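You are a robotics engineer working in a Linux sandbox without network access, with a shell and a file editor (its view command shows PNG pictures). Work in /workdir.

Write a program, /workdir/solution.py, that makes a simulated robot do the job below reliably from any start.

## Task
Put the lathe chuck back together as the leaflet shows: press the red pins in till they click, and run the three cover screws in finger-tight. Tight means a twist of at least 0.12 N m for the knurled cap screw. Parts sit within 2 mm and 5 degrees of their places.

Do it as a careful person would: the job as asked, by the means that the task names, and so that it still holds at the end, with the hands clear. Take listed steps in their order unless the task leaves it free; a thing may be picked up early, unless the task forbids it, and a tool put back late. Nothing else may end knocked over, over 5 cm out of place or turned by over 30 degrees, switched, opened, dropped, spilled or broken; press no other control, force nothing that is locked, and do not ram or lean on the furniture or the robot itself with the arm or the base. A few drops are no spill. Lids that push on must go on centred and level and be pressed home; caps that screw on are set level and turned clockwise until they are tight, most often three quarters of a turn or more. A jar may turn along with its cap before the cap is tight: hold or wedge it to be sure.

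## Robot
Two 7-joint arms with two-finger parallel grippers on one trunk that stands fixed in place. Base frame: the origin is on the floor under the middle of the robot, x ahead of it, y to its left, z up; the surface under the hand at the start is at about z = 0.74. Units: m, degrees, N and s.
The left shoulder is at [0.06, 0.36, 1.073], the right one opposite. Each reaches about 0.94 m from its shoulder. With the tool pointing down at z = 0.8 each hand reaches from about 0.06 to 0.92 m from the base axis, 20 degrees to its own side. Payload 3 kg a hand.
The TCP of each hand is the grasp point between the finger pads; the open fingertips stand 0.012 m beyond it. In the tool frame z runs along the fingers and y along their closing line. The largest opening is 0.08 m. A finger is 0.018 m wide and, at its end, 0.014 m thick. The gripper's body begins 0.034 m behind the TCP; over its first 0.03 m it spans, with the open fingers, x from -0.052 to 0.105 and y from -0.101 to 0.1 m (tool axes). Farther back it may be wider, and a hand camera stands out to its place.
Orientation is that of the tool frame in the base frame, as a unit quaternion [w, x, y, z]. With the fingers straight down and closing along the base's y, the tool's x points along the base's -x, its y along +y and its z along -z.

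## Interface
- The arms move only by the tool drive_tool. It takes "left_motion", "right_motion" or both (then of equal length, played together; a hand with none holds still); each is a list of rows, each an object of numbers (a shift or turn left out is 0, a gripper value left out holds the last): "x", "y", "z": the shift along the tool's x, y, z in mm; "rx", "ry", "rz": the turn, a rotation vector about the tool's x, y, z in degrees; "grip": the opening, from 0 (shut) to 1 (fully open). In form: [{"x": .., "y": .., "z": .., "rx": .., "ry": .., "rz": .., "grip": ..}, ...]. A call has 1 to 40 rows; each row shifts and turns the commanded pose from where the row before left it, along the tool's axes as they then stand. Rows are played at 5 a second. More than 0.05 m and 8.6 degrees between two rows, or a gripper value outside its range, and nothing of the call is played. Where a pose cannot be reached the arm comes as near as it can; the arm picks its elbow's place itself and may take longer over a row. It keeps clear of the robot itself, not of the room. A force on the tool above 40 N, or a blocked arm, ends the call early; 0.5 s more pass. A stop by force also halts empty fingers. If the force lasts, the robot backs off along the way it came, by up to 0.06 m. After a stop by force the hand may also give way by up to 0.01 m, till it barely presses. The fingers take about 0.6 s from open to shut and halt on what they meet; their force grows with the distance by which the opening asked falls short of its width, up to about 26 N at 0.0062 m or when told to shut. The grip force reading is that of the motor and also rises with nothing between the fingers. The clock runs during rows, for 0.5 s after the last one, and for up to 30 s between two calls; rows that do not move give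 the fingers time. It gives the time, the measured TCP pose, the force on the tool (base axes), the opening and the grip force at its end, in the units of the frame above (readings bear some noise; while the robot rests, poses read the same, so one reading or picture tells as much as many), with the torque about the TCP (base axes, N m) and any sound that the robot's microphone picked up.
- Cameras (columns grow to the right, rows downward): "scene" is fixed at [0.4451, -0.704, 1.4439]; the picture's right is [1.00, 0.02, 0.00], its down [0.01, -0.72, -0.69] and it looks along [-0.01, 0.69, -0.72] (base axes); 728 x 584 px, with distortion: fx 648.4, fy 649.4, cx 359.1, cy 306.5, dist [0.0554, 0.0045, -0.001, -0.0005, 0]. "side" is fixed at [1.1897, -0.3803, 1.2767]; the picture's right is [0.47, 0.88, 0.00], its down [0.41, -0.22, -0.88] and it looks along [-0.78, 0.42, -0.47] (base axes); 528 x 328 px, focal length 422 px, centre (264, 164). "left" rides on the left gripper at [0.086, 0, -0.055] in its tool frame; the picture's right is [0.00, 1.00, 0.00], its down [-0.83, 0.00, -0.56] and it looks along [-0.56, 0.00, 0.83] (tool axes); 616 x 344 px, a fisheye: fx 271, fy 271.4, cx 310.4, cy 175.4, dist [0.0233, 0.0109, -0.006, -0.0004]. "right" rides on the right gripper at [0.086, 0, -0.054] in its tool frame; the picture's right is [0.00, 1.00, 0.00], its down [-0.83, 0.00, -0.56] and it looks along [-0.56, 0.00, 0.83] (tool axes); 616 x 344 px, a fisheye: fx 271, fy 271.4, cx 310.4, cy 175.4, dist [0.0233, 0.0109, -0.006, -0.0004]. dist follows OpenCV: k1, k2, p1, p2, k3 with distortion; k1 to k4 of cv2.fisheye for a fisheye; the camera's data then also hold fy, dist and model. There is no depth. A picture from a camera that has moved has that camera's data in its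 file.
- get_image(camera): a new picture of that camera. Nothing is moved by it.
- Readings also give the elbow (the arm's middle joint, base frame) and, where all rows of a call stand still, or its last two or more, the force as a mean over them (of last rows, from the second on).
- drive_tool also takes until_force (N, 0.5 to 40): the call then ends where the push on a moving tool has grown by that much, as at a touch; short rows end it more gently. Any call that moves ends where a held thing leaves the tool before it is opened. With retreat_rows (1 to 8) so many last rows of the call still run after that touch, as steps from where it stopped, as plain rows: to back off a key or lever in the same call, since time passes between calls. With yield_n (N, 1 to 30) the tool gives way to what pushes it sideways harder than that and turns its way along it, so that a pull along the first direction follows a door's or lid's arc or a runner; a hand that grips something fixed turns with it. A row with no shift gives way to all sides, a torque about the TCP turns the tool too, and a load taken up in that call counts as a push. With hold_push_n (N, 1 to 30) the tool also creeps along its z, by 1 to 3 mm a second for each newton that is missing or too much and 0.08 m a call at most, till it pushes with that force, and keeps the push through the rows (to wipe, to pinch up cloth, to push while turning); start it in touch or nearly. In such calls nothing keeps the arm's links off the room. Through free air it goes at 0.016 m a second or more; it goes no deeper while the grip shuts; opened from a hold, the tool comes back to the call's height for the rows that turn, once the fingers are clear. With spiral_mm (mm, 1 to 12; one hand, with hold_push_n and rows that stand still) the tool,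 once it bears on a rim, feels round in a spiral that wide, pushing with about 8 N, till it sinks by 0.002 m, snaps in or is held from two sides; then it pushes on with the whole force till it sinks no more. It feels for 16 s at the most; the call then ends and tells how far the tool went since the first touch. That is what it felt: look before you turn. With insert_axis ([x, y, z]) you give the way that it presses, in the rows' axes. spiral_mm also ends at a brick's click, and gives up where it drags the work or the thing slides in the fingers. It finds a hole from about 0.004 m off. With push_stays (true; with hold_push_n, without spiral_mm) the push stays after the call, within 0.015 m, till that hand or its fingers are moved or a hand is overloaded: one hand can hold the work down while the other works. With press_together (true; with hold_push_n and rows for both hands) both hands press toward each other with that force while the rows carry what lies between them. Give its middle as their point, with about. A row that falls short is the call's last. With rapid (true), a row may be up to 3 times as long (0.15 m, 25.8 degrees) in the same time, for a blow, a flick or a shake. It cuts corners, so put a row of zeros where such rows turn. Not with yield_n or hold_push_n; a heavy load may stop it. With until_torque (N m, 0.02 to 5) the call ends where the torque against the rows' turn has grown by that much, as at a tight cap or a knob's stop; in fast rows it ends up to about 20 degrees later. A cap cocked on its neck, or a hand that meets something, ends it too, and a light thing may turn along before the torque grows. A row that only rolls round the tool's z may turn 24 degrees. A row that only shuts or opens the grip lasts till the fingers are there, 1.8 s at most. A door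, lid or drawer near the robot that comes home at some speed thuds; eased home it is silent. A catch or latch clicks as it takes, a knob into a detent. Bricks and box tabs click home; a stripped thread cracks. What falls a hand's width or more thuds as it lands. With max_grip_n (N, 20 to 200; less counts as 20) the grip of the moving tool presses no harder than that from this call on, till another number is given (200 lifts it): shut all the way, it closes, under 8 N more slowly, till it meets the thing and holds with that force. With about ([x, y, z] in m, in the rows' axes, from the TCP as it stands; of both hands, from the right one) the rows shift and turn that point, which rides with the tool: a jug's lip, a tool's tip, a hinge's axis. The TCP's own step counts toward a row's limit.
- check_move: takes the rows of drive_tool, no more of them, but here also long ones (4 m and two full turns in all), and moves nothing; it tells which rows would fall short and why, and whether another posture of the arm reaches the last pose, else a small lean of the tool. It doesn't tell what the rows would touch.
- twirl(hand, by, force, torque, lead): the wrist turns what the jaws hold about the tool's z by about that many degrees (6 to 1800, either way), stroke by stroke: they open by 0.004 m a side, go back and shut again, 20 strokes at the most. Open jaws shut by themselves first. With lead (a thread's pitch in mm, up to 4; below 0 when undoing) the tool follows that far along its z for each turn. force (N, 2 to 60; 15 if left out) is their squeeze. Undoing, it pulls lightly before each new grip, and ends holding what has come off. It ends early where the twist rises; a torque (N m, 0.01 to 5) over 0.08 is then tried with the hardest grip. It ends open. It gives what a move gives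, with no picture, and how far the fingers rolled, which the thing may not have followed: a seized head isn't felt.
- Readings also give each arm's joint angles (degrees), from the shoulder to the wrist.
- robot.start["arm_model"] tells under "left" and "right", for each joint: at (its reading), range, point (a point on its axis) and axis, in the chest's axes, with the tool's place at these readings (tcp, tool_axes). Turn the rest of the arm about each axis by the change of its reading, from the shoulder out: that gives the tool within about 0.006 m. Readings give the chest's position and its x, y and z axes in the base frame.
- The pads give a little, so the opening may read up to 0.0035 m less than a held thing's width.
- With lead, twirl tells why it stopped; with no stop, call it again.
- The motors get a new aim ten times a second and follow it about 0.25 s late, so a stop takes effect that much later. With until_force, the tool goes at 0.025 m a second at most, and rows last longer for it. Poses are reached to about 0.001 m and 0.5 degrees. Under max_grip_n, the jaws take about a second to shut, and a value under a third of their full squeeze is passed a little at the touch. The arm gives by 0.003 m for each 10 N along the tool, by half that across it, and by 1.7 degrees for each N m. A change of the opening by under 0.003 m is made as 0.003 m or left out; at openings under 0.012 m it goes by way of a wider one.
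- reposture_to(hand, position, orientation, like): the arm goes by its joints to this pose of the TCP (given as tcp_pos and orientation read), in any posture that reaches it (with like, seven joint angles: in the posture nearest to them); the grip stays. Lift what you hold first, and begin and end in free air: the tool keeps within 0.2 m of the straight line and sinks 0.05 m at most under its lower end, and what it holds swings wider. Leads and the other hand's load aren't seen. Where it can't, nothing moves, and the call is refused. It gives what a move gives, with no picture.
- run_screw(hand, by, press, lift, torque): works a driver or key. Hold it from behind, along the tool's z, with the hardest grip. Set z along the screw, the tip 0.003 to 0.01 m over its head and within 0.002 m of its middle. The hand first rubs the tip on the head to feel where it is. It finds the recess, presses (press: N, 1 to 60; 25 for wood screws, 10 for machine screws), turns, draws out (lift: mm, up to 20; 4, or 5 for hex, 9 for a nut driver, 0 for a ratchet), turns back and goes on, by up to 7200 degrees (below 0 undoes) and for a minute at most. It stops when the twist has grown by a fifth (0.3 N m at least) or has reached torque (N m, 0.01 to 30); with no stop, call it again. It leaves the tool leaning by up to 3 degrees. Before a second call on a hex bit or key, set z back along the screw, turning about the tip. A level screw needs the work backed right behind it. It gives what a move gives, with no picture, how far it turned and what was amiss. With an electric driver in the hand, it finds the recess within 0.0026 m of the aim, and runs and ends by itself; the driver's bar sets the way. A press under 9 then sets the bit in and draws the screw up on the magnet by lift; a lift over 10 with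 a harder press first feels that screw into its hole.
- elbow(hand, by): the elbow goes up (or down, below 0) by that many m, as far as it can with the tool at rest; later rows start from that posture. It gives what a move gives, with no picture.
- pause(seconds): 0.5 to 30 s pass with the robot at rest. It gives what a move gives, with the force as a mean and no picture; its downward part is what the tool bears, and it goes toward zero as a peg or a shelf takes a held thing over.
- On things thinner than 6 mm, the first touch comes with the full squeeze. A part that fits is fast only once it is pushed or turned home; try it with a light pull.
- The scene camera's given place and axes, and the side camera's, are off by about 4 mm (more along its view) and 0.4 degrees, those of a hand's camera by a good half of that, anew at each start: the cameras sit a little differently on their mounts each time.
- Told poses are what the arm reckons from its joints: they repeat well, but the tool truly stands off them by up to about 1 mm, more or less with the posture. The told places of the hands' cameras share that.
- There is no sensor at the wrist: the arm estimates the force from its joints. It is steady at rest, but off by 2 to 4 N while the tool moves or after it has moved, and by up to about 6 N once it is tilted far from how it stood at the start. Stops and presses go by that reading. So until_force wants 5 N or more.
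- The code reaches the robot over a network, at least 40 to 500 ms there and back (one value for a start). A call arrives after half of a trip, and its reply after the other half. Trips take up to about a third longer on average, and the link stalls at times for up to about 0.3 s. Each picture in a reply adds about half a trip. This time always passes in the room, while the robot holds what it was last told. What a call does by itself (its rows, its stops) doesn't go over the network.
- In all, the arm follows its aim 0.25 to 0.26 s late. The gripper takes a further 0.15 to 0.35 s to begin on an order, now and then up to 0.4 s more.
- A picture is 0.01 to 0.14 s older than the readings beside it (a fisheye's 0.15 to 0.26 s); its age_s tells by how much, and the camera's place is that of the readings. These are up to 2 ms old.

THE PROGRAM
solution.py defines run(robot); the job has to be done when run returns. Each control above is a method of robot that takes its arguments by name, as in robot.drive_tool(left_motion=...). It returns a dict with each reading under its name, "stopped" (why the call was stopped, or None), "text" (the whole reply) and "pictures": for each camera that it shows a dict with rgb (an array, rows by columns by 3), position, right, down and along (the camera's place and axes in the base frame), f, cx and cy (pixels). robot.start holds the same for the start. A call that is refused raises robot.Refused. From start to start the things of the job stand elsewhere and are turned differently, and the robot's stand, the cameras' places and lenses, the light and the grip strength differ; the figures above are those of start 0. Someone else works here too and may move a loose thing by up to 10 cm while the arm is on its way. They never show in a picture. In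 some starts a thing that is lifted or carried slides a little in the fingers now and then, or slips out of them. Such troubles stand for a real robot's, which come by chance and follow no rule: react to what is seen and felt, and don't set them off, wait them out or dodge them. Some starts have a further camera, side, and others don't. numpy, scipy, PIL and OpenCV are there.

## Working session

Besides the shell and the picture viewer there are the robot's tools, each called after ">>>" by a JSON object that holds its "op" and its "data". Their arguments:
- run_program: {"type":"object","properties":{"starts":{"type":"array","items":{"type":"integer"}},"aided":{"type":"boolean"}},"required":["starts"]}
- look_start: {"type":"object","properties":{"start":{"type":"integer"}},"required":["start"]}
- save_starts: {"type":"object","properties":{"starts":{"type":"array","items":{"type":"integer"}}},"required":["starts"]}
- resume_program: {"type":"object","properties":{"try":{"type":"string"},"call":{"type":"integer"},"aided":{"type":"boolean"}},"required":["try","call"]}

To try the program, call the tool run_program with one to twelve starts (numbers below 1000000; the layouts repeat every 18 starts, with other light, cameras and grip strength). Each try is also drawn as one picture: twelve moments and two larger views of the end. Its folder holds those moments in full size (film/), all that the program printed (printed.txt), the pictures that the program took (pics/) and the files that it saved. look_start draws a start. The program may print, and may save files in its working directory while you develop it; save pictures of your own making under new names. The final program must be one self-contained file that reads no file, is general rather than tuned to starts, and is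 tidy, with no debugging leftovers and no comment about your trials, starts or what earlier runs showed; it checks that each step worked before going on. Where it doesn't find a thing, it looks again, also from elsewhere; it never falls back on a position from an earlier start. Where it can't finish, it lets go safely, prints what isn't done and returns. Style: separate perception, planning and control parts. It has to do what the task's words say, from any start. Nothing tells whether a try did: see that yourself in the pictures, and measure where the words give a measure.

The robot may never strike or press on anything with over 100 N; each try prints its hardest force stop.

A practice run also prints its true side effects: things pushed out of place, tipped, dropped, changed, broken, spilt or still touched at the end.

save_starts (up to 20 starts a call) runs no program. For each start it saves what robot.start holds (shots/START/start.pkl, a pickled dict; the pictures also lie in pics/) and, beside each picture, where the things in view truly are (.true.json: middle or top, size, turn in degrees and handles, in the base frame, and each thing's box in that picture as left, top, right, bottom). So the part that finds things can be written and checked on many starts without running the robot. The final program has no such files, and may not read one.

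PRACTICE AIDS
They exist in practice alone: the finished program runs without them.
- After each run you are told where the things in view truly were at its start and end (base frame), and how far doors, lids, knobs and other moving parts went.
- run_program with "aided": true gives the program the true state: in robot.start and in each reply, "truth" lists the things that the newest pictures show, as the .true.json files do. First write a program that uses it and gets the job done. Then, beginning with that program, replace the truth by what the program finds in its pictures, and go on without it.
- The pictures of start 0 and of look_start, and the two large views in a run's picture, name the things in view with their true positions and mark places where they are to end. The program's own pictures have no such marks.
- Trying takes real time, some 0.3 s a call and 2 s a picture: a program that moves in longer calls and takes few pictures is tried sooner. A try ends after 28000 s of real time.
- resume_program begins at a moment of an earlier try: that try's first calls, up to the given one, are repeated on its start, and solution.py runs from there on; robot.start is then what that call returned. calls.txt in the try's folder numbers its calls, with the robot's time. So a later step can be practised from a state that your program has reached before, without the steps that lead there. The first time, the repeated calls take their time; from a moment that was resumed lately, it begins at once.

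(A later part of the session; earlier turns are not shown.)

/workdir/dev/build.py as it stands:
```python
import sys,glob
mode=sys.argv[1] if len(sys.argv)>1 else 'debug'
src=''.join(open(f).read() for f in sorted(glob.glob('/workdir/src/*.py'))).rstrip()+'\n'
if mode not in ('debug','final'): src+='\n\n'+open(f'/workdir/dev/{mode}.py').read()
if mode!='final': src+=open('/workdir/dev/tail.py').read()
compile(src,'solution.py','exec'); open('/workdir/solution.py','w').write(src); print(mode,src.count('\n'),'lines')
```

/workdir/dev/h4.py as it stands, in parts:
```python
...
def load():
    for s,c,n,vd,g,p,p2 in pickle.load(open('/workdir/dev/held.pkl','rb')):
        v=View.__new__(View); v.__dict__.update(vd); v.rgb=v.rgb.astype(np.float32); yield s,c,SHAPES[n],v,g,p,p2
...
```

```bash
cd /workdir && cat src/f_planning.py
```

```text
# ======================================================================================================
# Planning: where the hands can be, and how they get there
# ======================================================================================================

class Setback(Exception):
    """A step did not work out; the job looks afresh and tries it again."""


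class Lost(Setback):
    """A part has left the fingers, or is not where it was put."""


class NoWay(Setback):
    """A move was not begun, for want of a route or because the robot refused it."""


class Kinematics:
    """An arm's joints, from the model that the robot gives at the start."""
    EASY_POSTURE = np.array([15.0, 15, 10, 130, 0, 45, 0])
    STIFFNESS = np.array([0.3, 0.06, 0.3, 0.06, 0.15, 0.06, 0])
    MARGINS = np.array([(10, -10), (8, -8), (10, -10), (15, -7), (10, -10), (8, -8), (14, -14)])

    def __init__(self, start, side):
        model = start["arm_model"][side]
        chest = frame(np.transpose(start["chest axes"]), 1000 * np.array(start["chest position"]))
        self.inward = -1 if side == "left" else 1
        self.rest, self.limits = np.array(model["at"]), np.array(model["range"], float)
        self.pivots = apply(chest, 1000 * np.array(model["point"]))
        self.axes = unit(np.array(model["axis"]) @ chest[:3, :3].T)
        self.tool = chest @ frame(np.transpose(model["tool_axes"]), 1000 * np.array(model["tcp"]))

    def forward(self, joints):
        """The tool poses, and the joints' pivots and axes, for a stack of postures."""
        carried, pivots, axes = frame() * np.ones((len(joints), 1, 1)), [], []
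        for pivot, axis, angle in zip(self.pivots, self.axes, (joints - self.rest).T):
            pivots.append(apply(carried, pivot))
            axes.append(carried[:, :3, :3] @ axis)
            carried = carried @ frame(origin=pivot) @ turn(axis, angle) @ frame(origin=-pivot)
        return carried @ self.tool, np.stack(pivots, 1), np.stack(axes, 1)

    def solve(self, goals):
        """An easy posture for each goal, and whether it gets there well within the joints' ranges."""
        joints = np.tile(self.EASY_POSTURE, (len(goals), 1))
        (low, high), middle = (self.limits + self.MARGINS).T, self.limits[6].mean()
        joints[:, 6] = self.twist_to(goals, joints)
        for step in range(40):
            tools, pivots, axes = self.forward(joints)
            twist = Rotation.from_matrix(goals[:, :3, :3] @ np.swapaxes(tools[:, :3, :3], 1, 2)).as_rotvec()
            error = np.hstack([place(goals) - place(tools), 300 * twist])
            jacobian = np.radians(np.dstack([np.cross(axes, place(tools)[:, None] - pivots), 300 * axes]))
            ease = (self.EASY_POSTURE - joints) * self.STIFFNESS * (step < 28)
            change = self.joint_step(jacobian, error, ease)
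            free = ~(((joints <= low) & (change < 0)) | ((joints >= high) & (change > 0))) | (np.arange(7) == 6)
            change = self.joint_step(jacobian * free[..., None], error, ease * free)
            joints += change * np.minimum(1, 20 / (np.abs(change).max(1, keepdims=True) + 1e-9))
            joints[:, :6] = np.clip(joints[:, :6], low[:6], high[:6])
            joints[:, 6] = middle + wrap(joints[:, 6] - middle)
        return joints, (np.linalg.norm(error, axis=1) < 1.5) & (joints[:, 6] > low[6]) & (joints[:, 6] < high[6])

    @staticmethod
    def joint_step(jacobian, error, ease):
        """The change of the joints nearest to `ease` that takes the tool's error away."""
        gain = jacobian @ np.linalg.inv(np.swapaxes(jacobian, 1, 2) @ jacobian + 0.03 * np.eye(6))
        return ease + (gain @ (error - (ease[:, None] @ jacobian)[:, 0])[..., None])[..., 0]

    def twist_to(self, goals, joints):
        tools, _, axes = self.forward(joints)
        step = inverse(tools) @ goals
        roll = np.degrees(np.arctan2(step[:, 1, 0] - step[:, 0, 1], step[:, 0, 0] + step[:, 1, 1]))
        return joints[:, 6] + roll * np.sign((axes[:, 6] * axis_of(tools)).sum(1))

    def strain(self, joints):
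        return np.abs((joints - self.EASY_POSTURE) * self.STIFFNESS).sum(-1) / 10

    def cramp(self, joints):
        """How near the wrist is to the end of its roll, and the elbow to being folded up or stretched out."""
        roll_left, elbow = np.abs(joints[..., 6, None] - self.limits[6]).min(-1), joints[..., 3]
        cramp = 0.8 * ramp(roll_left, 40, 14) + 2.5 * ramp(elbow, 150, 168) + 3 * ramp(elbow, 50, 28)
        return np.where(elbow < 28, np.inf, cramp)

    def link_balls(self, joints):
        """The centres of balls of LINK_RADIUS that hold the forearm, which bulges to one side of the wrist."""
        _, pivots, axes = self.forward(joints)
        line = pivots[:, 4:5] + np.linspace(0, 1, 6)[:, None] * (pivots[:, 3:4] - pivots[:, 4:5])
        return np.hstack([line, line[:, :3] + self.inward * vector(62, 58, 40)[:, None] * axes[:, 5:6]])


LINK_RADIUS, WRIST_RADIUS, BASE_RADIUS, GREATEST_STRAIN = 68.0, 47.0, 125.0, 3.0
CARRY_HEIGHT, CARRY_STEP = 25.0, 12.0  # how far a load keeps over the table, and how far it goes in a row
# The gripper's body, the camera on its strut, and what stands out from the wrist, in the tool's frame.
HAND_BOXES = [((-21, -102, -55), (21, 102, -35)), ((-27, -102, -126), (27, 102, -55)),
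              ((-52, -19, -78), (-27, 19, -44)), ((72, -13, -84), (108, 13, -49)), ((27, -6, -98), (72, 6, -69)),
              ((-33, -40, -110), (33, 40, -78)), ((-33, 30, -157), (33, 94, -112))]


def box_points(low, high, spacing):
    counts = 1 + np.ceil(np.subtract(high, low) / spacing).astype(int)
    points = vector(*combinations(*map(np.linspace, low, high, counts)))
    return points[box_distance(points, low, high) > -0.1]


def hand_balls(opening, load=None):
    """Points on the hand, and on the part (shape, pose in the hand) it carries, with the room each is to keep."""
    fingers = np.vstack([box_points(low, high, 6 if high[2] > 0 else 11) for low, high in finger_boxes(opening)])
    angle, back = combinations(np.arange(0, 360, 30), np.linspace(-110, -260, 5))
    rest = [box_points(low, high, 19 if high[2] > -50 else 36) for low, high in HAND_BOXES]
    points = np.vstack([fingers] + rest + [WRIST_RADIUS * heading(angle) + vector(z=back)])
    room = np.interp(points[:, 2], (-200, -35, -34, PAD_BACK - 1, PAD_BACK), (8, 3, 2, 2, 0.8))
    if load:
        carried = apply(load[1], load[0].skin[::2])
        points, room = np.vstack([points, carried]), np.r_[room, np.zeros(len(carried))]
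    return points, room


def tracks(start, end, centre):
    """Curves from start to end as seen from above: straight, bowed to either side, and round the centre."""
    share, ends = np.linspace(0, 1, 60), np.array([start, end]) - centre
    (first, last), (outer, inner) = np.degrees(np.arctan2(ends[:, 1], ends[:, 0])), level_distance(ends, 0)
    aside = np.sqrt(share * (1 - share))[:, None] * unit(np.cross(Z, end - start))
    for bow in (0, -100, 100) if inner > 30 else (0,):
        yield start + share[:, None] * (end - start) + bow * aside
    for sweep, bend in product(((last - first) % 360, (last - first) % -360), (1, 3)) if inner > 30 else ():
        yield centre + (inner + (outer - inner) * (1 - share[:, None]) ** bend) * heading(first + sweep * share)


def paces(going, turning):
    """How far the hand has gone along its track and through its turn, row by row, given the rows that each takes:
    both at once, or with the turn made at the start, halfway or at the end."""
    gone, turned, both = (np.linspace(0, 1, 2 + int(rows)) for rows in (going, turning, max(going, turning)))
    yield both, both
    for halt in (0, 0.5, 1):
        before, after = gone[gone < halt], gone[gone > halt]
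        yield np.r_[before, np.full(len(turned), halt), after], np.pad(turned, (len(before), len(after)), "edge")


class Planner:
    def __init__(self, scene, shoulders):
        self.scene, self.shoulders = scene, shoulders

    def room(self, tools, opening, ignore=(), load=None):
        """For each tool pose, the room to spare towards the things on the table, and towards the table."""
        points, keep = hand_balls(opening, load)
        placed = apply(tools, points)
        clearance = np.min([self.scene.clearance(placed, ignore)]
                           + [level_distance(placed, shoulder) - BASE_RADIUS for shoulder in self.shoulders], 0)
        return (clearance - keep).min(-1), (placed[..., 2] - TABLE - keep).min(-1)

    def link_room(self, arm, joints):
        centres = arm.kinematics.link_balls(joints)
        return np.minimum(self.scene.clearance(centres), centres[..., 2] - TABLE).min(-1) - LINK_RADIUS

    def costs(self, arm, tools, opening, ignore=(), load=None, wish=8.0):
        """What each tool pose costs in tightness and strain (infinite where it cannot be taken), and its posture."""
        cost, joints = np.full(len(tools), np.inf), np.zeros((len(tools), 7))
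        room, above = np.hstack([np.zeros((2, 0))] + [self.room(tools[i:i + 200], opening, ignore, load)
                                                      for i in range(0, len(tools), 200)])
        free = (room > 0) & (above > -0.1) & (place(tools)[:, 1] * arm.sign > -270)
        if free.any():
            joints[free], reached = arm.kinematics.solve(tools[free])
            strain = arm.kinematics.strain(joints[free])
            reached &= (strain < GREATEST_STRAIN) & (self.link_room(arm, joints[free]) > 0)
            tightness = arm.kinematics.cramp(joints[free]) + 4 * ramp(room[free], wish, 0) ** 2
            cost[free] = np.where(reached, strain + tightness, np.inf)
        return cost, joints

    def lifts(self, arm, pose):
        """The pose and those straight above it that the arm can take, as (pose, posture)."""
        poses = raised(pose, np.array([0, 25, 50, 80, 130, 200, 280]))
        poses = poses[poses[:, 2, 3] <= max(pose[2, 3], 1100)]
        joints, reached = arm.kinematics.solve(poses)
        clear = self.room(poses, arm.opening, load=arm.load)[0] > 0
        reached &= clear & (arm.kinematics.strain(joints) < GREATEST_STRAIN)
        count = 1 + int(np.cumprod(reached[1:]).sum())
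        return list(zip(poses[:count], joints[:count]))

    def route(self, arm, goal, refused):
        """Stops (pose, posture) that lead to the goal: straight up and down at the ends, by the joints between.
        A stop without a posture is reached in a straight line. No leg is like one of those refused."""
        def usable(leg):
            return all(np.abs(leg - other).max() > 7 for other in refused) and self.leg_room(arm, *leg) > margin

        rises, falls = [(arm.tool, arm.joints)] + self.lifts(arm, arm.tool)[1:], self.lifts(arm, goal)
        ends = sorted(product(rises, falls), key=lambda pair: sum(pose[2, 3] for pose, _ in pair))
        turning = downward(vector(*combinations([430], (150 * arm.sign, 330 * arm.sign), (950, 1070))), 180)
        detours = [[]] + [[stop] for stop in zip(turning, arm.kinematics.solve(turning)[0])]
        for margin, between in product((15, 6), detours):
            for rise, fall in ends:
                stops = [rise] + between + [fall]
                if all(usable(np.array([a[1], b[1]])) for a, b in zip(stops, stops[1:])):
                    return [(rise[0], None)] + stops[1:] + [(goal, None)]
        raise NoWay("there is no clear way for the %s hand" % arm.side)

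    def low_way(self, arm, goal):
        """Poses that take the load to the goal as low as there is room, round the chuck rather than over it,
        so that a part which slips has not far to fall. There are none if the arm cannot go any such way."""
        def risk(way):
            return np.square(way[:, 2, 3] - TABLE).sum()

        best, least = [], np.inf
        for way in sorted(self.level_ways(arm, goal), key=risk):
            if risk(way) < least and self.lift_clear(arm, way) and risk(way) < least and self.passable(arm, way):
                best, least = list(way) + [goal], risk(way)
        return best

    def level_ways(self, arm, goal):
        """Ways to the goal with no regard to what stands between; the hand turns as it would going by the joints."""
        change = arm.kinematics.solve(goal[None])[0][0] - arm.joints
        ends = np.maximum([arm.tool[2, 3], goal[2, 3]], TABLE + CARRY_HEIGHT + FINGERTIP)
        for track in tracks(place(arm.tool), place(goal), place(self.scene.chuck)):
            length = np.r_[0, np.cumsum(level_distance(track[1:], track[:-1]) + 1e-6)]
            for gone, turned in paces(length[-1] / CARRY_STEP, np.abs(change).max() / 6):
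                way = arm.kinematics.forward(arm.joints + turned[:, None] * change)[0]
                way[:, :3, 3] = vector(*(np.interp(gone * length[-1], length, track[:, i]) for i in (0, 1)), ends.min())
                way[[0, -1], 2, 3] = ends
                yield way

    def lift_clear(self, arm, way):
        """Raises a way, with gentle slopes, until hand and load clear everything; tells whether that worked."""
        heights, rows = way[:, 2, 3], np.arange(len(way))
        at_start = max(self.room(arm.tool[None], arm.opening, load=arm.load)[0][0], 1.5)
        low, wish = rows, np.minimum(at_start + (rows - 2) / 3, 5)
        while len(low) and heights.max() < 1000:
            room, above = self.room(raised(way[low], -10), arm.opening, load=arm.load)
            lacking = np.maximum(wish[low] - room, CARRY_HEIGHT - 10 - above)
            heights[low] += np.where(lacking > 0, np.maximum(lacking + 0.5, 5), 0)
            low = low[lacking > 0]
        heights[:] = (heights - CARRY_STEP / 2 * np.abs(rows - rows[:, None])).max(1)
        return len(low) == 0

    def passable(self, arm, way):
        joints, reached = arm.kinematics.solve(way)
        smooth = np.abs(np.diff(np.vstack([arm.joints, joints]), axis=0)).max() < 60
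        return smooth and reached.all() and self.way_room(arm, joints) > 0

    def leg_room(self, arm, start, end):
        return self.way_room(arm, np.linspace(start, end, 6 + int(np.abs(end - start).max() / 7)))

    def way_room(self, arm, joints):
        """The least room to spare, in any of these postures, towards the table, its things and the other arm."""
        tools = arm.kinematics.forward(joints)[0]
        room, above = self.room(tools, arm.opening, load=arm.load)
        other, hand = arm.other, apply(tools, hand_balls(arm.opening)[0][::2])
        to_hand = cKDTree(apply(other.tool, hand_balls(other.opening)[0])).query(hand)[0].min()
        to_links = cKDTree(other.kinematics.link_balls(other.joints[None])[0]).query(hand)[0].min() - LINK_RADIUS
        return min(room.min(), above.min() - 15, self.link_room(arm, joints).min(), to_hand - 10, to_links)

    def viewpoints(self, arm, target, earlier, distances, ignore):
        """The best tool poses from which the camera has a clear, close view of the target, unlike the earlier views."""
        yaw, pitch, distance = combinations(np.arange(0, 360, 30), (-22, 0, 18, 34), distances)
        tools = downward(np.zeros(3), yaw, pitch)
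        cameras = tools @ arm.mount
        eyes = target - distance[:, None] * axis_of(cameras)
        tools = frame(origin=eyes - place(cameras)) @ tools
        cost, joints = self.costs(arm, raised(tools, -18), FULL_OPENING, wish=15)
        cost += 6 * ramp(self.scene.sight(eyes, target, ignore), 6, 0)
        cost += distance / 40 + np.abs(pitch) / 25 + np.abs(joints - arm.joints).max(1) / 120
        for view in earlier:
            cost += 6 * ramp(angle_between(eyes - target, place(view.pose) - target), 45, 15)
        return [tools[i] for i in np.argsort(cost)[:9:3] if np.isfinite(cost[i])]
```

```bash
cd /workdir && cat src/i_job.py
```

```text
# ======================================================================================================
# The job
# ======================================================================================================

class Job:
    ATTEMPTS = 11
    # Rounds of places for the left camera, mirrored for the right one: x, y, and the tool's yaw and pitch.
    OVERVIEWS = [[(420, 200, 180, 20), (660, 330, 180, 20)], [(600, 30, 180, 30), (430, 400, 180, 28)],
                 [(380, 10, 180, 15), (670, 220, 150, 22)]]

    def __init__(self, robot):
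        link, self.scene = Link(robot), Scene()
        kinematics = {side: Kinematics(robot.start, side) for side in ("left", "right")}
        self.planner = Planner(self.scene, [model.pivots[0] for model in kinematics.values()])
        self.left, self.right = self.arms = [Arm(link, self.planner, *item) for item in kinematics.items()]
        self.left.other, self.right.other = self.right, self.left
        self.seats = ([Seat(GEAR), Seat(RING)] + [Seat(shape, angle) for shape in (PINION, PIN) for angle in PIN_ANGLES]
                      + [Seat(COVER, SCREW_ANGLES[0])] + [Seat(SCREW, angle) for angle in SCREW_ANGLES])

    def run(self):
        for seat in self.seats:
            earlier = self.seats[:self.seats.index(seat)]
            if all(other.done or other.shape is seat.shape for other in earlier):
                self.persist(seat)
        self.clear_hands()
        for seat in self.seats:
            if not seat.done:
                print("Not done: the %s at %d degrees round the chuck." % (seat.shape.name, seat.angle))
        if all(seat.done for seat in self.seats):
            print("The chuck is together: the pins are pressed home and the screws are tight.")

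    def persist(self, seat):
        """Fits one part, looking afresh and trying again after each setback."""
        lost = False
        for attempt in range(self.ATTEMPTS):
            try:
                if attempt:
                    self.recover(seat, attempt, lost)
                elif not self.scene.loose(seat.shape):
                    self.survey(seat.shape, rounds=1)
                return self.fit(seat)
            except (Setback, ValueError) as setback:  # numpy raises ValueError on a picture with nothing to fit
                print("Setback with the %s: %s." % (seat.shape.name, setback))
                lost = isinstance(setback, Lost)
        self.clear_hands()

    def recover(self, seat, attempt, lost):
        """Frees the hands, and looks for a part that is astray: on the chuck if it may be there, then on the table."""
        astray = seat.part is None and not any(arm.load for arm in self.arms)
        fell_on_chuck = lost and any(self.scene.over_chuck(place(arm.tool), 50) for arm in self.arms)
        self.clear_hands()
        if astray and self.left.chuck is not None and (fell_on_chuck or attempt % 4 == 0) and self.search_chuck(seat):
            return
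        if seat.part is None and (astray or not self.scene.loose(seat.shape)):
            self.survey(seat.shape, rounds=1 + attempt // 3)

    def clear_hands(self):
        """Leaves tight places, lays down what the hands hold, and parks them."""
        for action in (self.back_out, self.empty_hand, Arm.park, self.let_go):
            for arm in sorted(self.arms, key=lambda arm: arm.load is not None):
                try:
                    action(arm)
                except Setback as setback:
                    print("Setback while clearing the hands: %s." % setback)

    @staticmethod
    def back_out(arm):
        if arm.load is None and arm.way_out and arm.opening > 2.5:
            arm.grip(min(arm.opening + 7, FULL_OPENING))
        arm.withdraw()

    def empty_hand(self, arm):
        if arm.load:
            arm.take_turn()
            self.set_down(arm)

    @staticmethod
    def let_go(arm):
        """The last resort for a load: it is lowered where the hand is, until it touches."""
        if arm.load:
            arm.way_out = [arm.tool]
            arm.feel(raised(arm.tool, TABLE - arm.tool[2, 3]), 6, 10)
            arm.release(min(arm.opening + 10, FULL_OPENING))
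            arm.withdraw()

    # ---- looking ----

    def survey(self, needed, rounds):
        """Looks over the table, from further places as long as the chuck or the part needed is missing."""
        wanted, views = Counter(seat.shape for seat in self.seats if seat.part is None), []
        if self.scene.chuck is None:
            for arm in self.arms:
                if arm.tool[2, 3] < 1060:
                    arm.move(raised(arm.tool, 1070 - arm.tool[2, 3]))
        for done, spots in enumerate(self.OVERVIEWS, 1):
            for arm in sorted(self.arms, key=lambda arm: arm.parked):
                views += self.overview(arm, spots)
            read_scene(self.scene, views, wanted)
            if done >= rounds and self.scene.loose(needed) and self.scene.leaflet is not None:
                break
        if not self.scene.loose(needed):
            raise Setback("it is nowhere to be seen")
        for arm in sorted(self.arms, key=lambda arm: arm.parked):
            if arm.chuck is None:
                self.measure_chuck(arm)

    @staticmethod
    def overview(arm, spots):
        arm.take_turn()
        arm.grip(FULL_OPENING)
        views = []
        for x, y, yaw, pitch in spots:
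            tool = downward(np.zeros(3), yaw * arm.sign, pitch)
            arm.travel(frame(origin=vector(x, y * arm.sign, 1145) - place(tool @ arm.mount)) @ tool)
            views.append(arm.look())
        if arm.mount_score < 0.65:
            fit = calibrate_mount(views)
            if fit.score > arm.mount_score:
                arm.mount, arm.mount_score = fit.pose, fit.score
        for view in views:
            view.mount = arm.mount
        return views

    def measure_chuck(self, arm):
        """Each arm measures the chuck for itself, so that its own errors drop out."""
        views = arm.close_views(place(self.scene.chuck), (160, 200))
        fit = locate_chuck(self.scene.chuck, views, (0, 60) if arm.other.chuck is None else (0,))
        if fit.score < CHUCK.least_score:
            if arm.other.chuck is None:
                self.scene.chuck = None
            raise Setback("the chuck is not where it seemed to be")
        arm.chuck = self.scene.chuck = fit.pose

    def search_chuck(self, seat):
        """Tells whether the seat's part is found on the chuck, in its seat or out of it."""
        arm, expected = seat.arm or self.left, seat.pose(self.scene.chuck, seat.let_go)
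        views = arm.close_views(place(expected), (170, 210))
        part = find_on_chuck(self.scene, seat.shape, views, expected)
        if seat.shape is GEAR and (part is None or seat.in_line(part, self.scene.chuck)):
            part = Part(GEAR, expected) if self.feel_for_gear(arm, seat) else None
        if part:
            self.scene.parts.append(part)
            if seat.holds(part, self.scene.chuck):
                seat.arm, seat.part, part.fitted = arm, part, True
        return part is not None

    def feel_for_gear(self, arm, seat):
        """Tells whether the gear is in its seat, where its edges are too dark to tell in a picture."""
        grip = downward(place(seat.pose(arm.chuck)) + GEAR.grip_height * Z, 180)
        self.come_to(arm, raised(grip, seat.entry), seat.release_opening)
        seated = arm.feel(grip, 8, 2.5) < 1.8 and arm.close_on(GEAR.width)
        arm.release(seat.release_opening)
        arm.withdraw()
        return seated

    def inspect(self, arm, part):
        views = arm.close_views(part.centre, (190, 240) if isinstance(part.shape, Disc) else (140, 180, 230), [part])
        if not locate(self.scene, part, views):
            self.scene.parts.remove(part)
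            self.scene.dismissed.append((part.shape, part.centre))
            raise Setback("it is not where it was seen")

    def inspect_with_either(self, arm, part):
        """Has the other arm look if this one cannot; returns the one that did."""
        with suppress(NoWay):
            self.inspect(arm, part)
            return arm
        self.scene.dismissed.append((part.shape, part.centre))
        self.inspect(arm.other, part)
        return arm.other

    def check_hold(self, arm):
        """Looks at how the part sits in the fingers now."""
        shape, held = arm.load
        fit = locate_held(shape, arm.look(), held)
        if fit.score < GLANCE_SCORE:
            raise Setback("it cannot be made out in the fingers")
        arm.load = shape, fit.pose

    # ---- fetching ----

    def fetch(self, seat):
        """Ends with a part for the seat in a hand, held the way it goes in; returns that arm."""
        part = self.scene.easiest(seat.shape)
        arm = self.left if part.centre[1] > (150 if seat.shape in (PIN, SCREW) else 0) else self.right
        try:
            for _ in range(4):
                arm = self.inspect_with_either(arm, part)
                grasp = plan_grasp(self.planner, [arm, arm.other], part, seat)
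                if grasp.arm is not arm:
                    arm = grasp.arm
                    self.inspect(arm, part)
                    grasp = plan_grasp(self.planner, [arm], part, seat)
                self.pick(grasp, part)
                if grasp.direct:
                    return self.hand_over(arm, seat) if seat.shape in (PIN, SCREW) else arm
                part = self.set_down(arm)
            raise Setback("it will not lie so that it can be taken")
        except Setback:
            self.scene.troubles.append(part.centre)
            raise

    def pick(self, grasp, part):
        arm, hover = grasp.arm, raised(grasp.tool, HOVER)
        arm.grip(grasp.opening)
        arm.travel(hover)
        arm.settle(hover, 1.5)
        if self.scene.trouble_with(part) < 2 and has_moved(self.scene, part, arm.look()):
            raise Setback("it has been moved")
        arm.way_out = [hover]
        self.scene.misses.append(grasp.tool)
        if arm.feel(raised(grasp.tool, 10), 10, 5) > 3 or arm.feel(grasp.tool, 8, 2) > 1.6:
            raise Setback("the fingers met something on the way down")
        held = inverse(arm.tool) @ part.pose
        if not arm.close_on(grasp.width):
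            raise Setback("the fingers closed to %.1f mm, which is not its width" % arm.opening)
        if grasp.width:
            held[1, 3] -= apply(held, part.shape.head * Z)[1]
        arm.load, arm.way_out = (part.shape, held), [raised(arm.tool, 15)]
        self.scene.parts.remove(part)
        arm.withdraw()
        self.scene.misses.pop()

    def set_down(self, arm):
        """Lays the load on the table; returns it as a loose part."""
        tool = plan_set_down(self.planner, arm)
        arm.travel(raised(tool, CARRY_HEIGHT))
        arm.way_out = [raised(tool, HOVER)]
        arm.feel(raised(tool, -1), 6)
        part = Part(arm.load[0], arm.tool @ arm.load[1])
        arm.release(min(arm.opening + 10, FULL_OPENING))
        arm.withdraw()
        self.scene.parts.append(part)
        return part

    def hand_over(self, holder, seat):
        """The other hand takes the pin or screw by its head, so that it points along that hand's fingers."""
        taker, shape = holder.other, seat.shape
        offer, take = plan_meeting(self.planner, holder, place(seat.pose(self.scene.chuck)))
        holder.travel(offer)
        holder.settle(offer, 1.5)
        offered = holder.tool @ holder.load[1]
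        taker.grip(shape.width + 8)
        taker.travel(offered @ take @ shift(z=-70))
        taker.way_out, holder.way_out = [taker.tool], [holder.tool @ shift(z=-50)]
        for _ in range(3):
            taker.move(offered @ take @ shift(z=-22), 15)
            expected, fit = offered, locate_offered(shape, taker.look(), offered, holder.tool)
            if fit.score < GLANCE_SCORE:
                raise Setback("the other hand cannot make it out")
            offered = fit.pose
            holder.load = shape, inverse(holder.tool) @ offered
            if np.abs(difference(expected, offered)[:5]).max() < 2:
                break
        taker.move(offered @ take @ shift(z=-14))
        if taker.feel(offered @ take, 8, 2) > 1.6 or not taker.close_on(shape.width):
            raise Setback("the other hand did not get hold of it")
        held = inverse(taker.tool) @ offered @ take @ shift(z=HEAD_GRIP)
        held[1, 3] = 0
        holder.release(22)
        taker.load, taker.way_out = (shape, held), []
        holder.withdraw()
        taker.take_turn()
        return taker

    # ---- fitting ----

    def fit(self, seat):
        if seat.part is None:
            seat.arm = self.fetch(seat)
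            self.insert(seat.arm, seat)
        finish = {PINION: self.push_pinion, PIN: self.press_pin, COVER: self.check_cover, SCREW: self.run_screw_in}
        if seat.shape in finish:
            finish[seat.shape](seat.arm, seat)
        seat.done = True
        for arm in self.arms:
            arm.withdraw()

    def insert(self, arm, seat):
        """Lines the part up with its seat, feels it in as far as it goes freely, and lets go."""
        def tool(short):
            return seat.pose(arm.chuck, short) @ turn(Z, roll) @ inverse(arm.load[1])

        def short_of_let_go():
            return (place(tool(seat.let_go)) - place(arm.tool)) @ way

        if seat.shape is SCREW:
            yaw, stroke = plan_stroke(self.planner, arm, seat)
            roll = yaw_of(seat.pose(arm.chuck)) - yaw
        else:
            cost = placing_costs(self.planner, arm, seat, arm.load[1][None], slack=1.5)[0]
            if not np.isfinite(cost).any():
                raise Setback("the hand cannot reach its place")
            roll = seat.rolls[cost.argmin()]
        way = unit(place(tool(0)) - place(tool(1)))
        arm.travel(tool(seat.entry + 5))
        arm.way_out = [arm.tool, raised(arm.tool, 25)]
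        self.check_hold(arm)
        arm.move(tool(seat.entry + 1))
        arm.settle(tool(seat.entry - 2))
        beyond = 0 if seat.shape is PINION else 2
        arm.feel(tool(seat.let_go - beyond), 8, 2.5)
        if short_of_let_go() > 1.8:
            arm.search(way, 10, 4)
            arm.feel(tool(seat.let_go - beyond), 8, 2.5)
        if short_of_let_go() > 1.8:
            raise Setback("it stuck %.1f mm short of its place" % short_of_let_go())
        if seat.shape is SCREW:
            self.start_thread(arm, stroke)
        arm.release(seat.release_opening)
        seat.part = Part(seat.shape, seat.pose(self.scene.chuck), fitted=True)
        self.scene.parts.append(seat.part)

    def unseat(self, seat, reason):
        self.scene.parts.remove(seat.part)
        seat.part = None
        raise Lost(reason)

    def come_to(self, arm, pose, opening):
        """Brings the fingers to a pose at the chuck, from close by or from anywhere."""
        if not arm.way_out:
            arm.take_turn()
            arm.grip(opening)
            arm.travel(raised(pose, 25))
        arm.way_out = [pose, raised(pose, 25)]
        arm.settle(pose, 1.2)
        arm.grip(opening)

    def push_pinion(self, arm, seat):
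        """Pushes the pinion home with the side of the shut fingers."""
        def tool(short):
            return downward(place(seat.pose(arm.chuck, short + PAD_HALF)) + 5.5 * Z, yaw)

        yaws = yaw_of(arm.chuck) + seat.angle + np.array([0, 180])
        yaw = yaws[np.abs(wrap(yaws - yaw_of(arm.tool))).argmin()]
        self.come_to(arm, tool(seat.let_go + 5), 0)
        short = arm.feel(tool(-4), 14, 2) - 4
        if short < -1.4:
            self.unseat(seat, "it is not in its bore")
        if short > 1.5:
            raise Setback("it stands %.1f mm out of its bore" % short)

    def head_height(self, arm, seat, yaw):
        """Feels with the shut fingertips how far the head of a pin or screw stands above where it is to end."""
        self.come_to(arm, seat.fingertips(arm.chuck, seat.let_go + 5, yaw), 0)
        height = arm.feel(seat.fingertips(arm.chuck, -4, yaw), 7, 1.5) - 4
        arm.move(arm.way_out[0])
        if height < -2.5:
            self.unseat(seat, "it is not in its hole")
        return height

    def press_pin(self, arm, seat):
        """Presses the pin, harder each time, until it has clicked down."""
        yaw = yaw_of(arm.tool) if arm.way_out else 180
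        height, clicked = self.head_height(arm, seat, yaw), False
        if not (3.6 < height < 8.5 or abs(height) < 1.2):
            self.unseat(seat, "it does not stand in its hole")
        for step, force in ((1, 34), (2, 39), (3, 39), (4, 39)):
            arm.drive(arm.rows_to(seat.fingertips(arm.chuck, -30, yaw), step), until_force=force)
            clicked = clicked or arm.link.heard("snap")
            if self.head_height(arm, seat, yaw) < (2.2 if clicked else 0.8):
                return
        raise Setback("it does not click down")

    def check_cover(self, arm, seat):
        """Looks whether the cover lies flat with its ears over the holes; if not, it counts as loose again."""
        arm.withdraw()
        home, cover = seat.pose(arm.chuck), seat.part
        fit = locate_disc(self.scene, cover, arm.close_views(place(home), (170, 210), [cover]))
        error = wrap(difference(home, fit.pose), 120)
        if fit.score < COVER.least_score:
            self.unseat(seat, "it is not on the chuck")
        if np.abs(error).max() > 1.7:
            cover.pose, cover.fitted, seat.part = fit.pose, False, None
            raise Setback("it does not lie in its place")

    def start_thread(self, arm, stroke):
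        """The first stroke, about the screw's own axis however it sits in the fingers."""
        axis, angles = place(arm.tool @ arm.load[1]), np.arange(8, stroke + 1, 8)
        arm.drive(arm.rows_through(upright(axis - vector(z=angles * SCREW_PITCH / 360), -angles)
                                   @ frame(origin=-axis) @ arm.tool), until_torque=0.3)

    def run_screw_in(self, arm, seat):
        """Turns the screw in until its head is felt to be down, and then until it is measured to be tight."""
        yaw, stroke = plan_stroke(self.planner, arm, seat)
        for leeway in (1.2, 1.2, 2, 2):
            height = self.head_height(arm, seat, yaw_of(arm.tool) if arm.way_out else yaw)
            if height > leeway:
                self.run_down(arm, seat, yaw, stroke, height)
            elif self.tighten(arm, seat, yaw, height):
                return
        raise Setback("it does not get tight")

    def run_down(self, arm, seat, yaw, stroke, height):
        """Turns the screw by a little more than its head has left to go."""
        for _ in range(2 + int(2000 / stroke)):
            self.regrip(arm, seat, yaw, max(height - 1.5, -0.3))
            arm.drive([{"rz": 24, "z": 24 * SCREW_PITCH / 360}] * (stroke // 24), until_torque=0.5)
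            height -= ((yaw + 10 - yaw_of(arm.tool)) % 360 - 10) * SCREW_PITCH / 360
            arm.release(seat.release_opening)
            if height < -0.5:
                break

    def tighten(self, arm, seat, yaw, height):
        """Twists till the pads slip, easing to a halt; tells whether the screw has twice borne the twist asked for.
        The pads bite hardest just before one of the head's six corners, so the strokes vary until they end there."""
        length, borne = 22, 0
        for _ in range(14):
            self.regrip(arm, seat, yaw, height - 0.9)
            arm.drive([{"rz": (length - 4) / 6}] * 6 + [{"rz": 0.5}] * 8)
            if arm.release(seat.release_opening) >= TIGHT:
                borne += 1
            else:
                length = 10 + (length + 3) % 60
            if borne == 2:
                return True
        return False

    def regrip(self, arm, seat, yaw, height):
        """Swings the open fingers back to this yaw, and shuts them on a screw head that stands at this height."""
        pose = downward(place(seat.pose(arm.chuck, height)) + HEAD_GRIP * Z, yaw)
        arm.grip(seat.release_opening)
        back = (yaw - yaw_of(arm.tool) + 30) % 360 - 30
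        count = int(np.ceil(abs(back) / 24))
        if count:
            arm.drive([{"rz": float(-back / count)}] * count)
        arm.way_out = [raised(pose, 35)]
        arm.settle(pose, 0.9)
        if not arm.close_on(SCREW.width):
            self.unseat(seat, "it is not in its hole")


def run(robot):
    Job(robot).run()
```

```bash
cd /workdir && python - <<'E'
import json,glob,os
for f in sorted(glob.glob('runs/041_start14406/pics/*.json')):
    n=int(os.path.basename(f)[:3])
    if n<330: continue
    d=json.load(open(f))
    print(os.path.basename(f), [round(1000*x) for x in d['position']], [round(x,2) for x in d['along']], d.get('time'))
print(d.keys())
E
```

```text
339_left.json [383, 45, 877] [0.57, -0.58, -0.59] None
350_left.json [724, 124, 898] [-0.29, -0.49, -0.82] None
371_left.json [602, 494, 902] [0.28, -0.48, -0.83] None
373_left.json [562, 348, 903] [0.49, 0.28, -0.83] None
376_left.json [578, 437, 862] [0.51, -0.23, -0.83] None
384_left.json [534, 51, 907] [0.56, -0.0, -0.83] None
393_left.json [524, 51, 945] [0.56, 0.0, -0.83] None
395_left.json [620, 146, 945] [0.0, -0.56, -0.83] None
399_right.json [675, 55, 866] [0.49, -0.28, -0.83] None
401_right.json [680, -96, 940] [0.28, 0.49, -0.82] None
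405_left.json [652, 68, 894] [0.49, -0.28, -0.83] None
409_left.json [809, -24, 860] [-0.49, 0.28, -0.83] None
414_left.json [673, -4, 873] [0.37, 0.11, -0.92] None
428_left.json [461, 251, 861] [0.56, -0.0, -0.83] None
430_left.json [540, 330, 861] [0.0, -0.56, -0.83] None
433_left.json [447, 241, 852] [0.56, 0.06, -0.83] None
444_right.json [409, 149, 876] [0.73, 0.35, -0.58] None
446_right.json [407, 148, 873] [0.75, 0.37, -0.55] None
458_right.json [631, 101, 906] [-0.45, -0.33, -0.83] None
533_left.json [418, 200, 1142] [0.25, -0.0, -0.97] None
535_left.json [659, 330, 1142] [0.24, -0.0, -0.97] None
538_right.json [423, -202, 1148] [0.25, 0.0, -0.97] None
540_right.json [663, -330, 1148] [0.24, -0.0, -0.97] None
542_right.json [782, -388, 829] [0.72, 0.41, -0.56] None
546_right.json [883, -328, 889] [-0.0, -0.0, -1.0] None
549_right.json [818, -399, 818] [0.53, 0.65, -0.55] None
562_right.json [492, -323, 869] [0.28, 0.48, -0.83] None
564_right.json [600, -292, 869] [-0.49, 0.28, -0.83] None
567_right.json [449, -207, 853] [0.49, -0.28, -0.83] None
578_left.json [384, 45, 877] [0.56, -0.58, -0.58] None
588_left.json [581, -51, 908] [0.46, 0.33, -0.83] None
677_right.json [630, -46, 867] [0.49, -0.28, -0.83] None
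679_right.json [700, -164, 867] [-0.0, 0.56, -0.83] None
682_right.json [666, -168, 853] [0.2, 0.53, -0.83] None
696_right.json [593, -280, 868] [-0.49, 0.28, -0.83] None
698_right.json [486, -310, 868] [0.28, 0.49, -0.83] None
701_right.json [429, -244, 852] [0.57, -0.01, -0.82] None
710_left.json [381, 45, 876] [0.58, -0.58, -0.58] None
720_left.json [593, 39, 907] [0.38, 0.41, -0.83] None
dict_keys(['position', 'right', 'down', 'along', 'f', 'cx', 'cy', 'fy', 'dist', 'model', 'age_s'])
```

```bash
cd /workdir && cat > solution.py <<'E'
def run(robot):
    print(robot.start["text"])
    print("stopped:", robot.start["stopped"])
    for camera in ("scene", "right", "side"):
        try:
            robot.get_image(camera=camera)
        except robot.Refused as refusal:
            print(camera, refusal)
E
```

```text
(no output)
```

>>> {"op": "resume_program", "data": {"try": "041_start14406", "call": 475}}

```text
start 14406: the program ran to its end; ended at 971 s after 3 calls; force stops 3, the hardest at 119 N; side effects: sc cover is still touched; picture: runs/042_start14406/film.png
truly, at the start (base frame, m): scroll gear middle [0.678, 0.209, 0.752], turned 56.0 degrees; thrust ring middle [0.487, 0.233, 0.744], turned -150.0 degrees; back cover middle [0.663, 0.407, 0.75], turned 126.0 degrees; pinion middle [0.618, -0.155, 0.761], turned -92.0 degrees; pinion middle [0.616, -0.22, 0.761], turned -92.0 degrees; pinion middle [0.614, -0.285, 0.761], turned -92.0 degrees; retaining pin middle [0.457, 0.046, 0.746], turned -94.0 degrees; knurled cap screw middle [0.741, 0.017, 0.748], turned -176.0 degrees; retaining pin middle [0.522, -0.179, 0.746], turned 140.0 degrees; knurled cap screw middle [0.879, -0.324, 0.748], turned 141.0 degrees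; retaining pin middle [0.771, -0.073, 0.746], turned -10.0 degrees; knurled cap screw middle [0.7, -0.079, 0.748], turned 57.0 degrees; parts block middle [0.66, -0.221, 0.749], turned -92.0 degrees
truly, at the end (base frame, m): scroll gear middle [0.62, 0.05, 0.786], turned 146.0 degrees; thrust ring middle [0.62, 0.05, 0.802], turned 119.0 degrees; back cover middle [0.625, 0.057, 0.817], turned 149.0 degrees; pinion middle [0.595, 0.093, 0.794], turned -150.0 degrees; pinion middle [0.595, 0.008, 0.794], turned -30.0 degrees; pinion middle [0.669, 0.05, 0.794], turned 90.0 degrees; retaining pin middle [0.59, 0.102, 0.81], turned 71.0 degrees; knurled cap screw middle [0.56, 0.05, 0.813], turned -74.0 degrees; retaining pin middle [0.68, 0.05, 0.81], turned 152.0 degrees; knurled cap screw middle [0.879, -0.324, 0.748], turned 141.0 degrees; retaining pin middle [0.59, -0.002, 0.81], turned 86.0 degrees; knurled cap screw middle [0.7, -0.079, 0.748], turned 57.0 degrees; parts block middle [0.66, -0.221, 0.749], turned -92.0 degrees; leaflet middle [0.906, -0.009, 0.873], turned -88.0 degrees
time: 969.9
left_tcp_pos: [0.3999, 0.4701, 1.05]
left_orientation: [-0.001, 0.001, 1.0, 0.0]
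left_force: [-0.3, -0.2, -0.4]
left_ft_torque: [-0.08, -0.05, 0.14]
left_width: 0.0216
left_grip_force: 0.1
left_joint angles: [-7.6, -33.3, -10.0, 153.7, -6.3, 59.5, -12.8]
left_elbow: [-0.0468, 0.3598, 1.3824]
right_tcp_pos: [0.5844, 0.0149, 0.8275]
right_orientation: [-0.001, 0.995, 0.078, -0.067]
right_force: [3.1, -1.2, 2.2]
right_ft_torque: [-0.08, 0.37, 0.08]
right_width: 0.0799
right_grip_force: 0.1
right_joint angles: [-0.7, 48.0, 41.3, 97.6, -32.1, 54.8, -135.8]
right_elbow: [0.3371, -0.309, 1.238]
chest position: [-0.0001, -0.0003, 1.0731]
chest axes: [[1.0, 0.0, 0.0001], [0.0, 1.0, 0.0001], [-0.0001, -0.0001, 1.0]]
stops so far: 3, the hardest at 119 N
stopped (right hand): the force on the tool passed its limit at 119 N (the readings are from after the stop); the commanded pose is now the measured one
stopped: stopped (right hand): the force on the tool passed its limit at 119 N (the readings are from after the stop); the commanded pose is now the measured one
```

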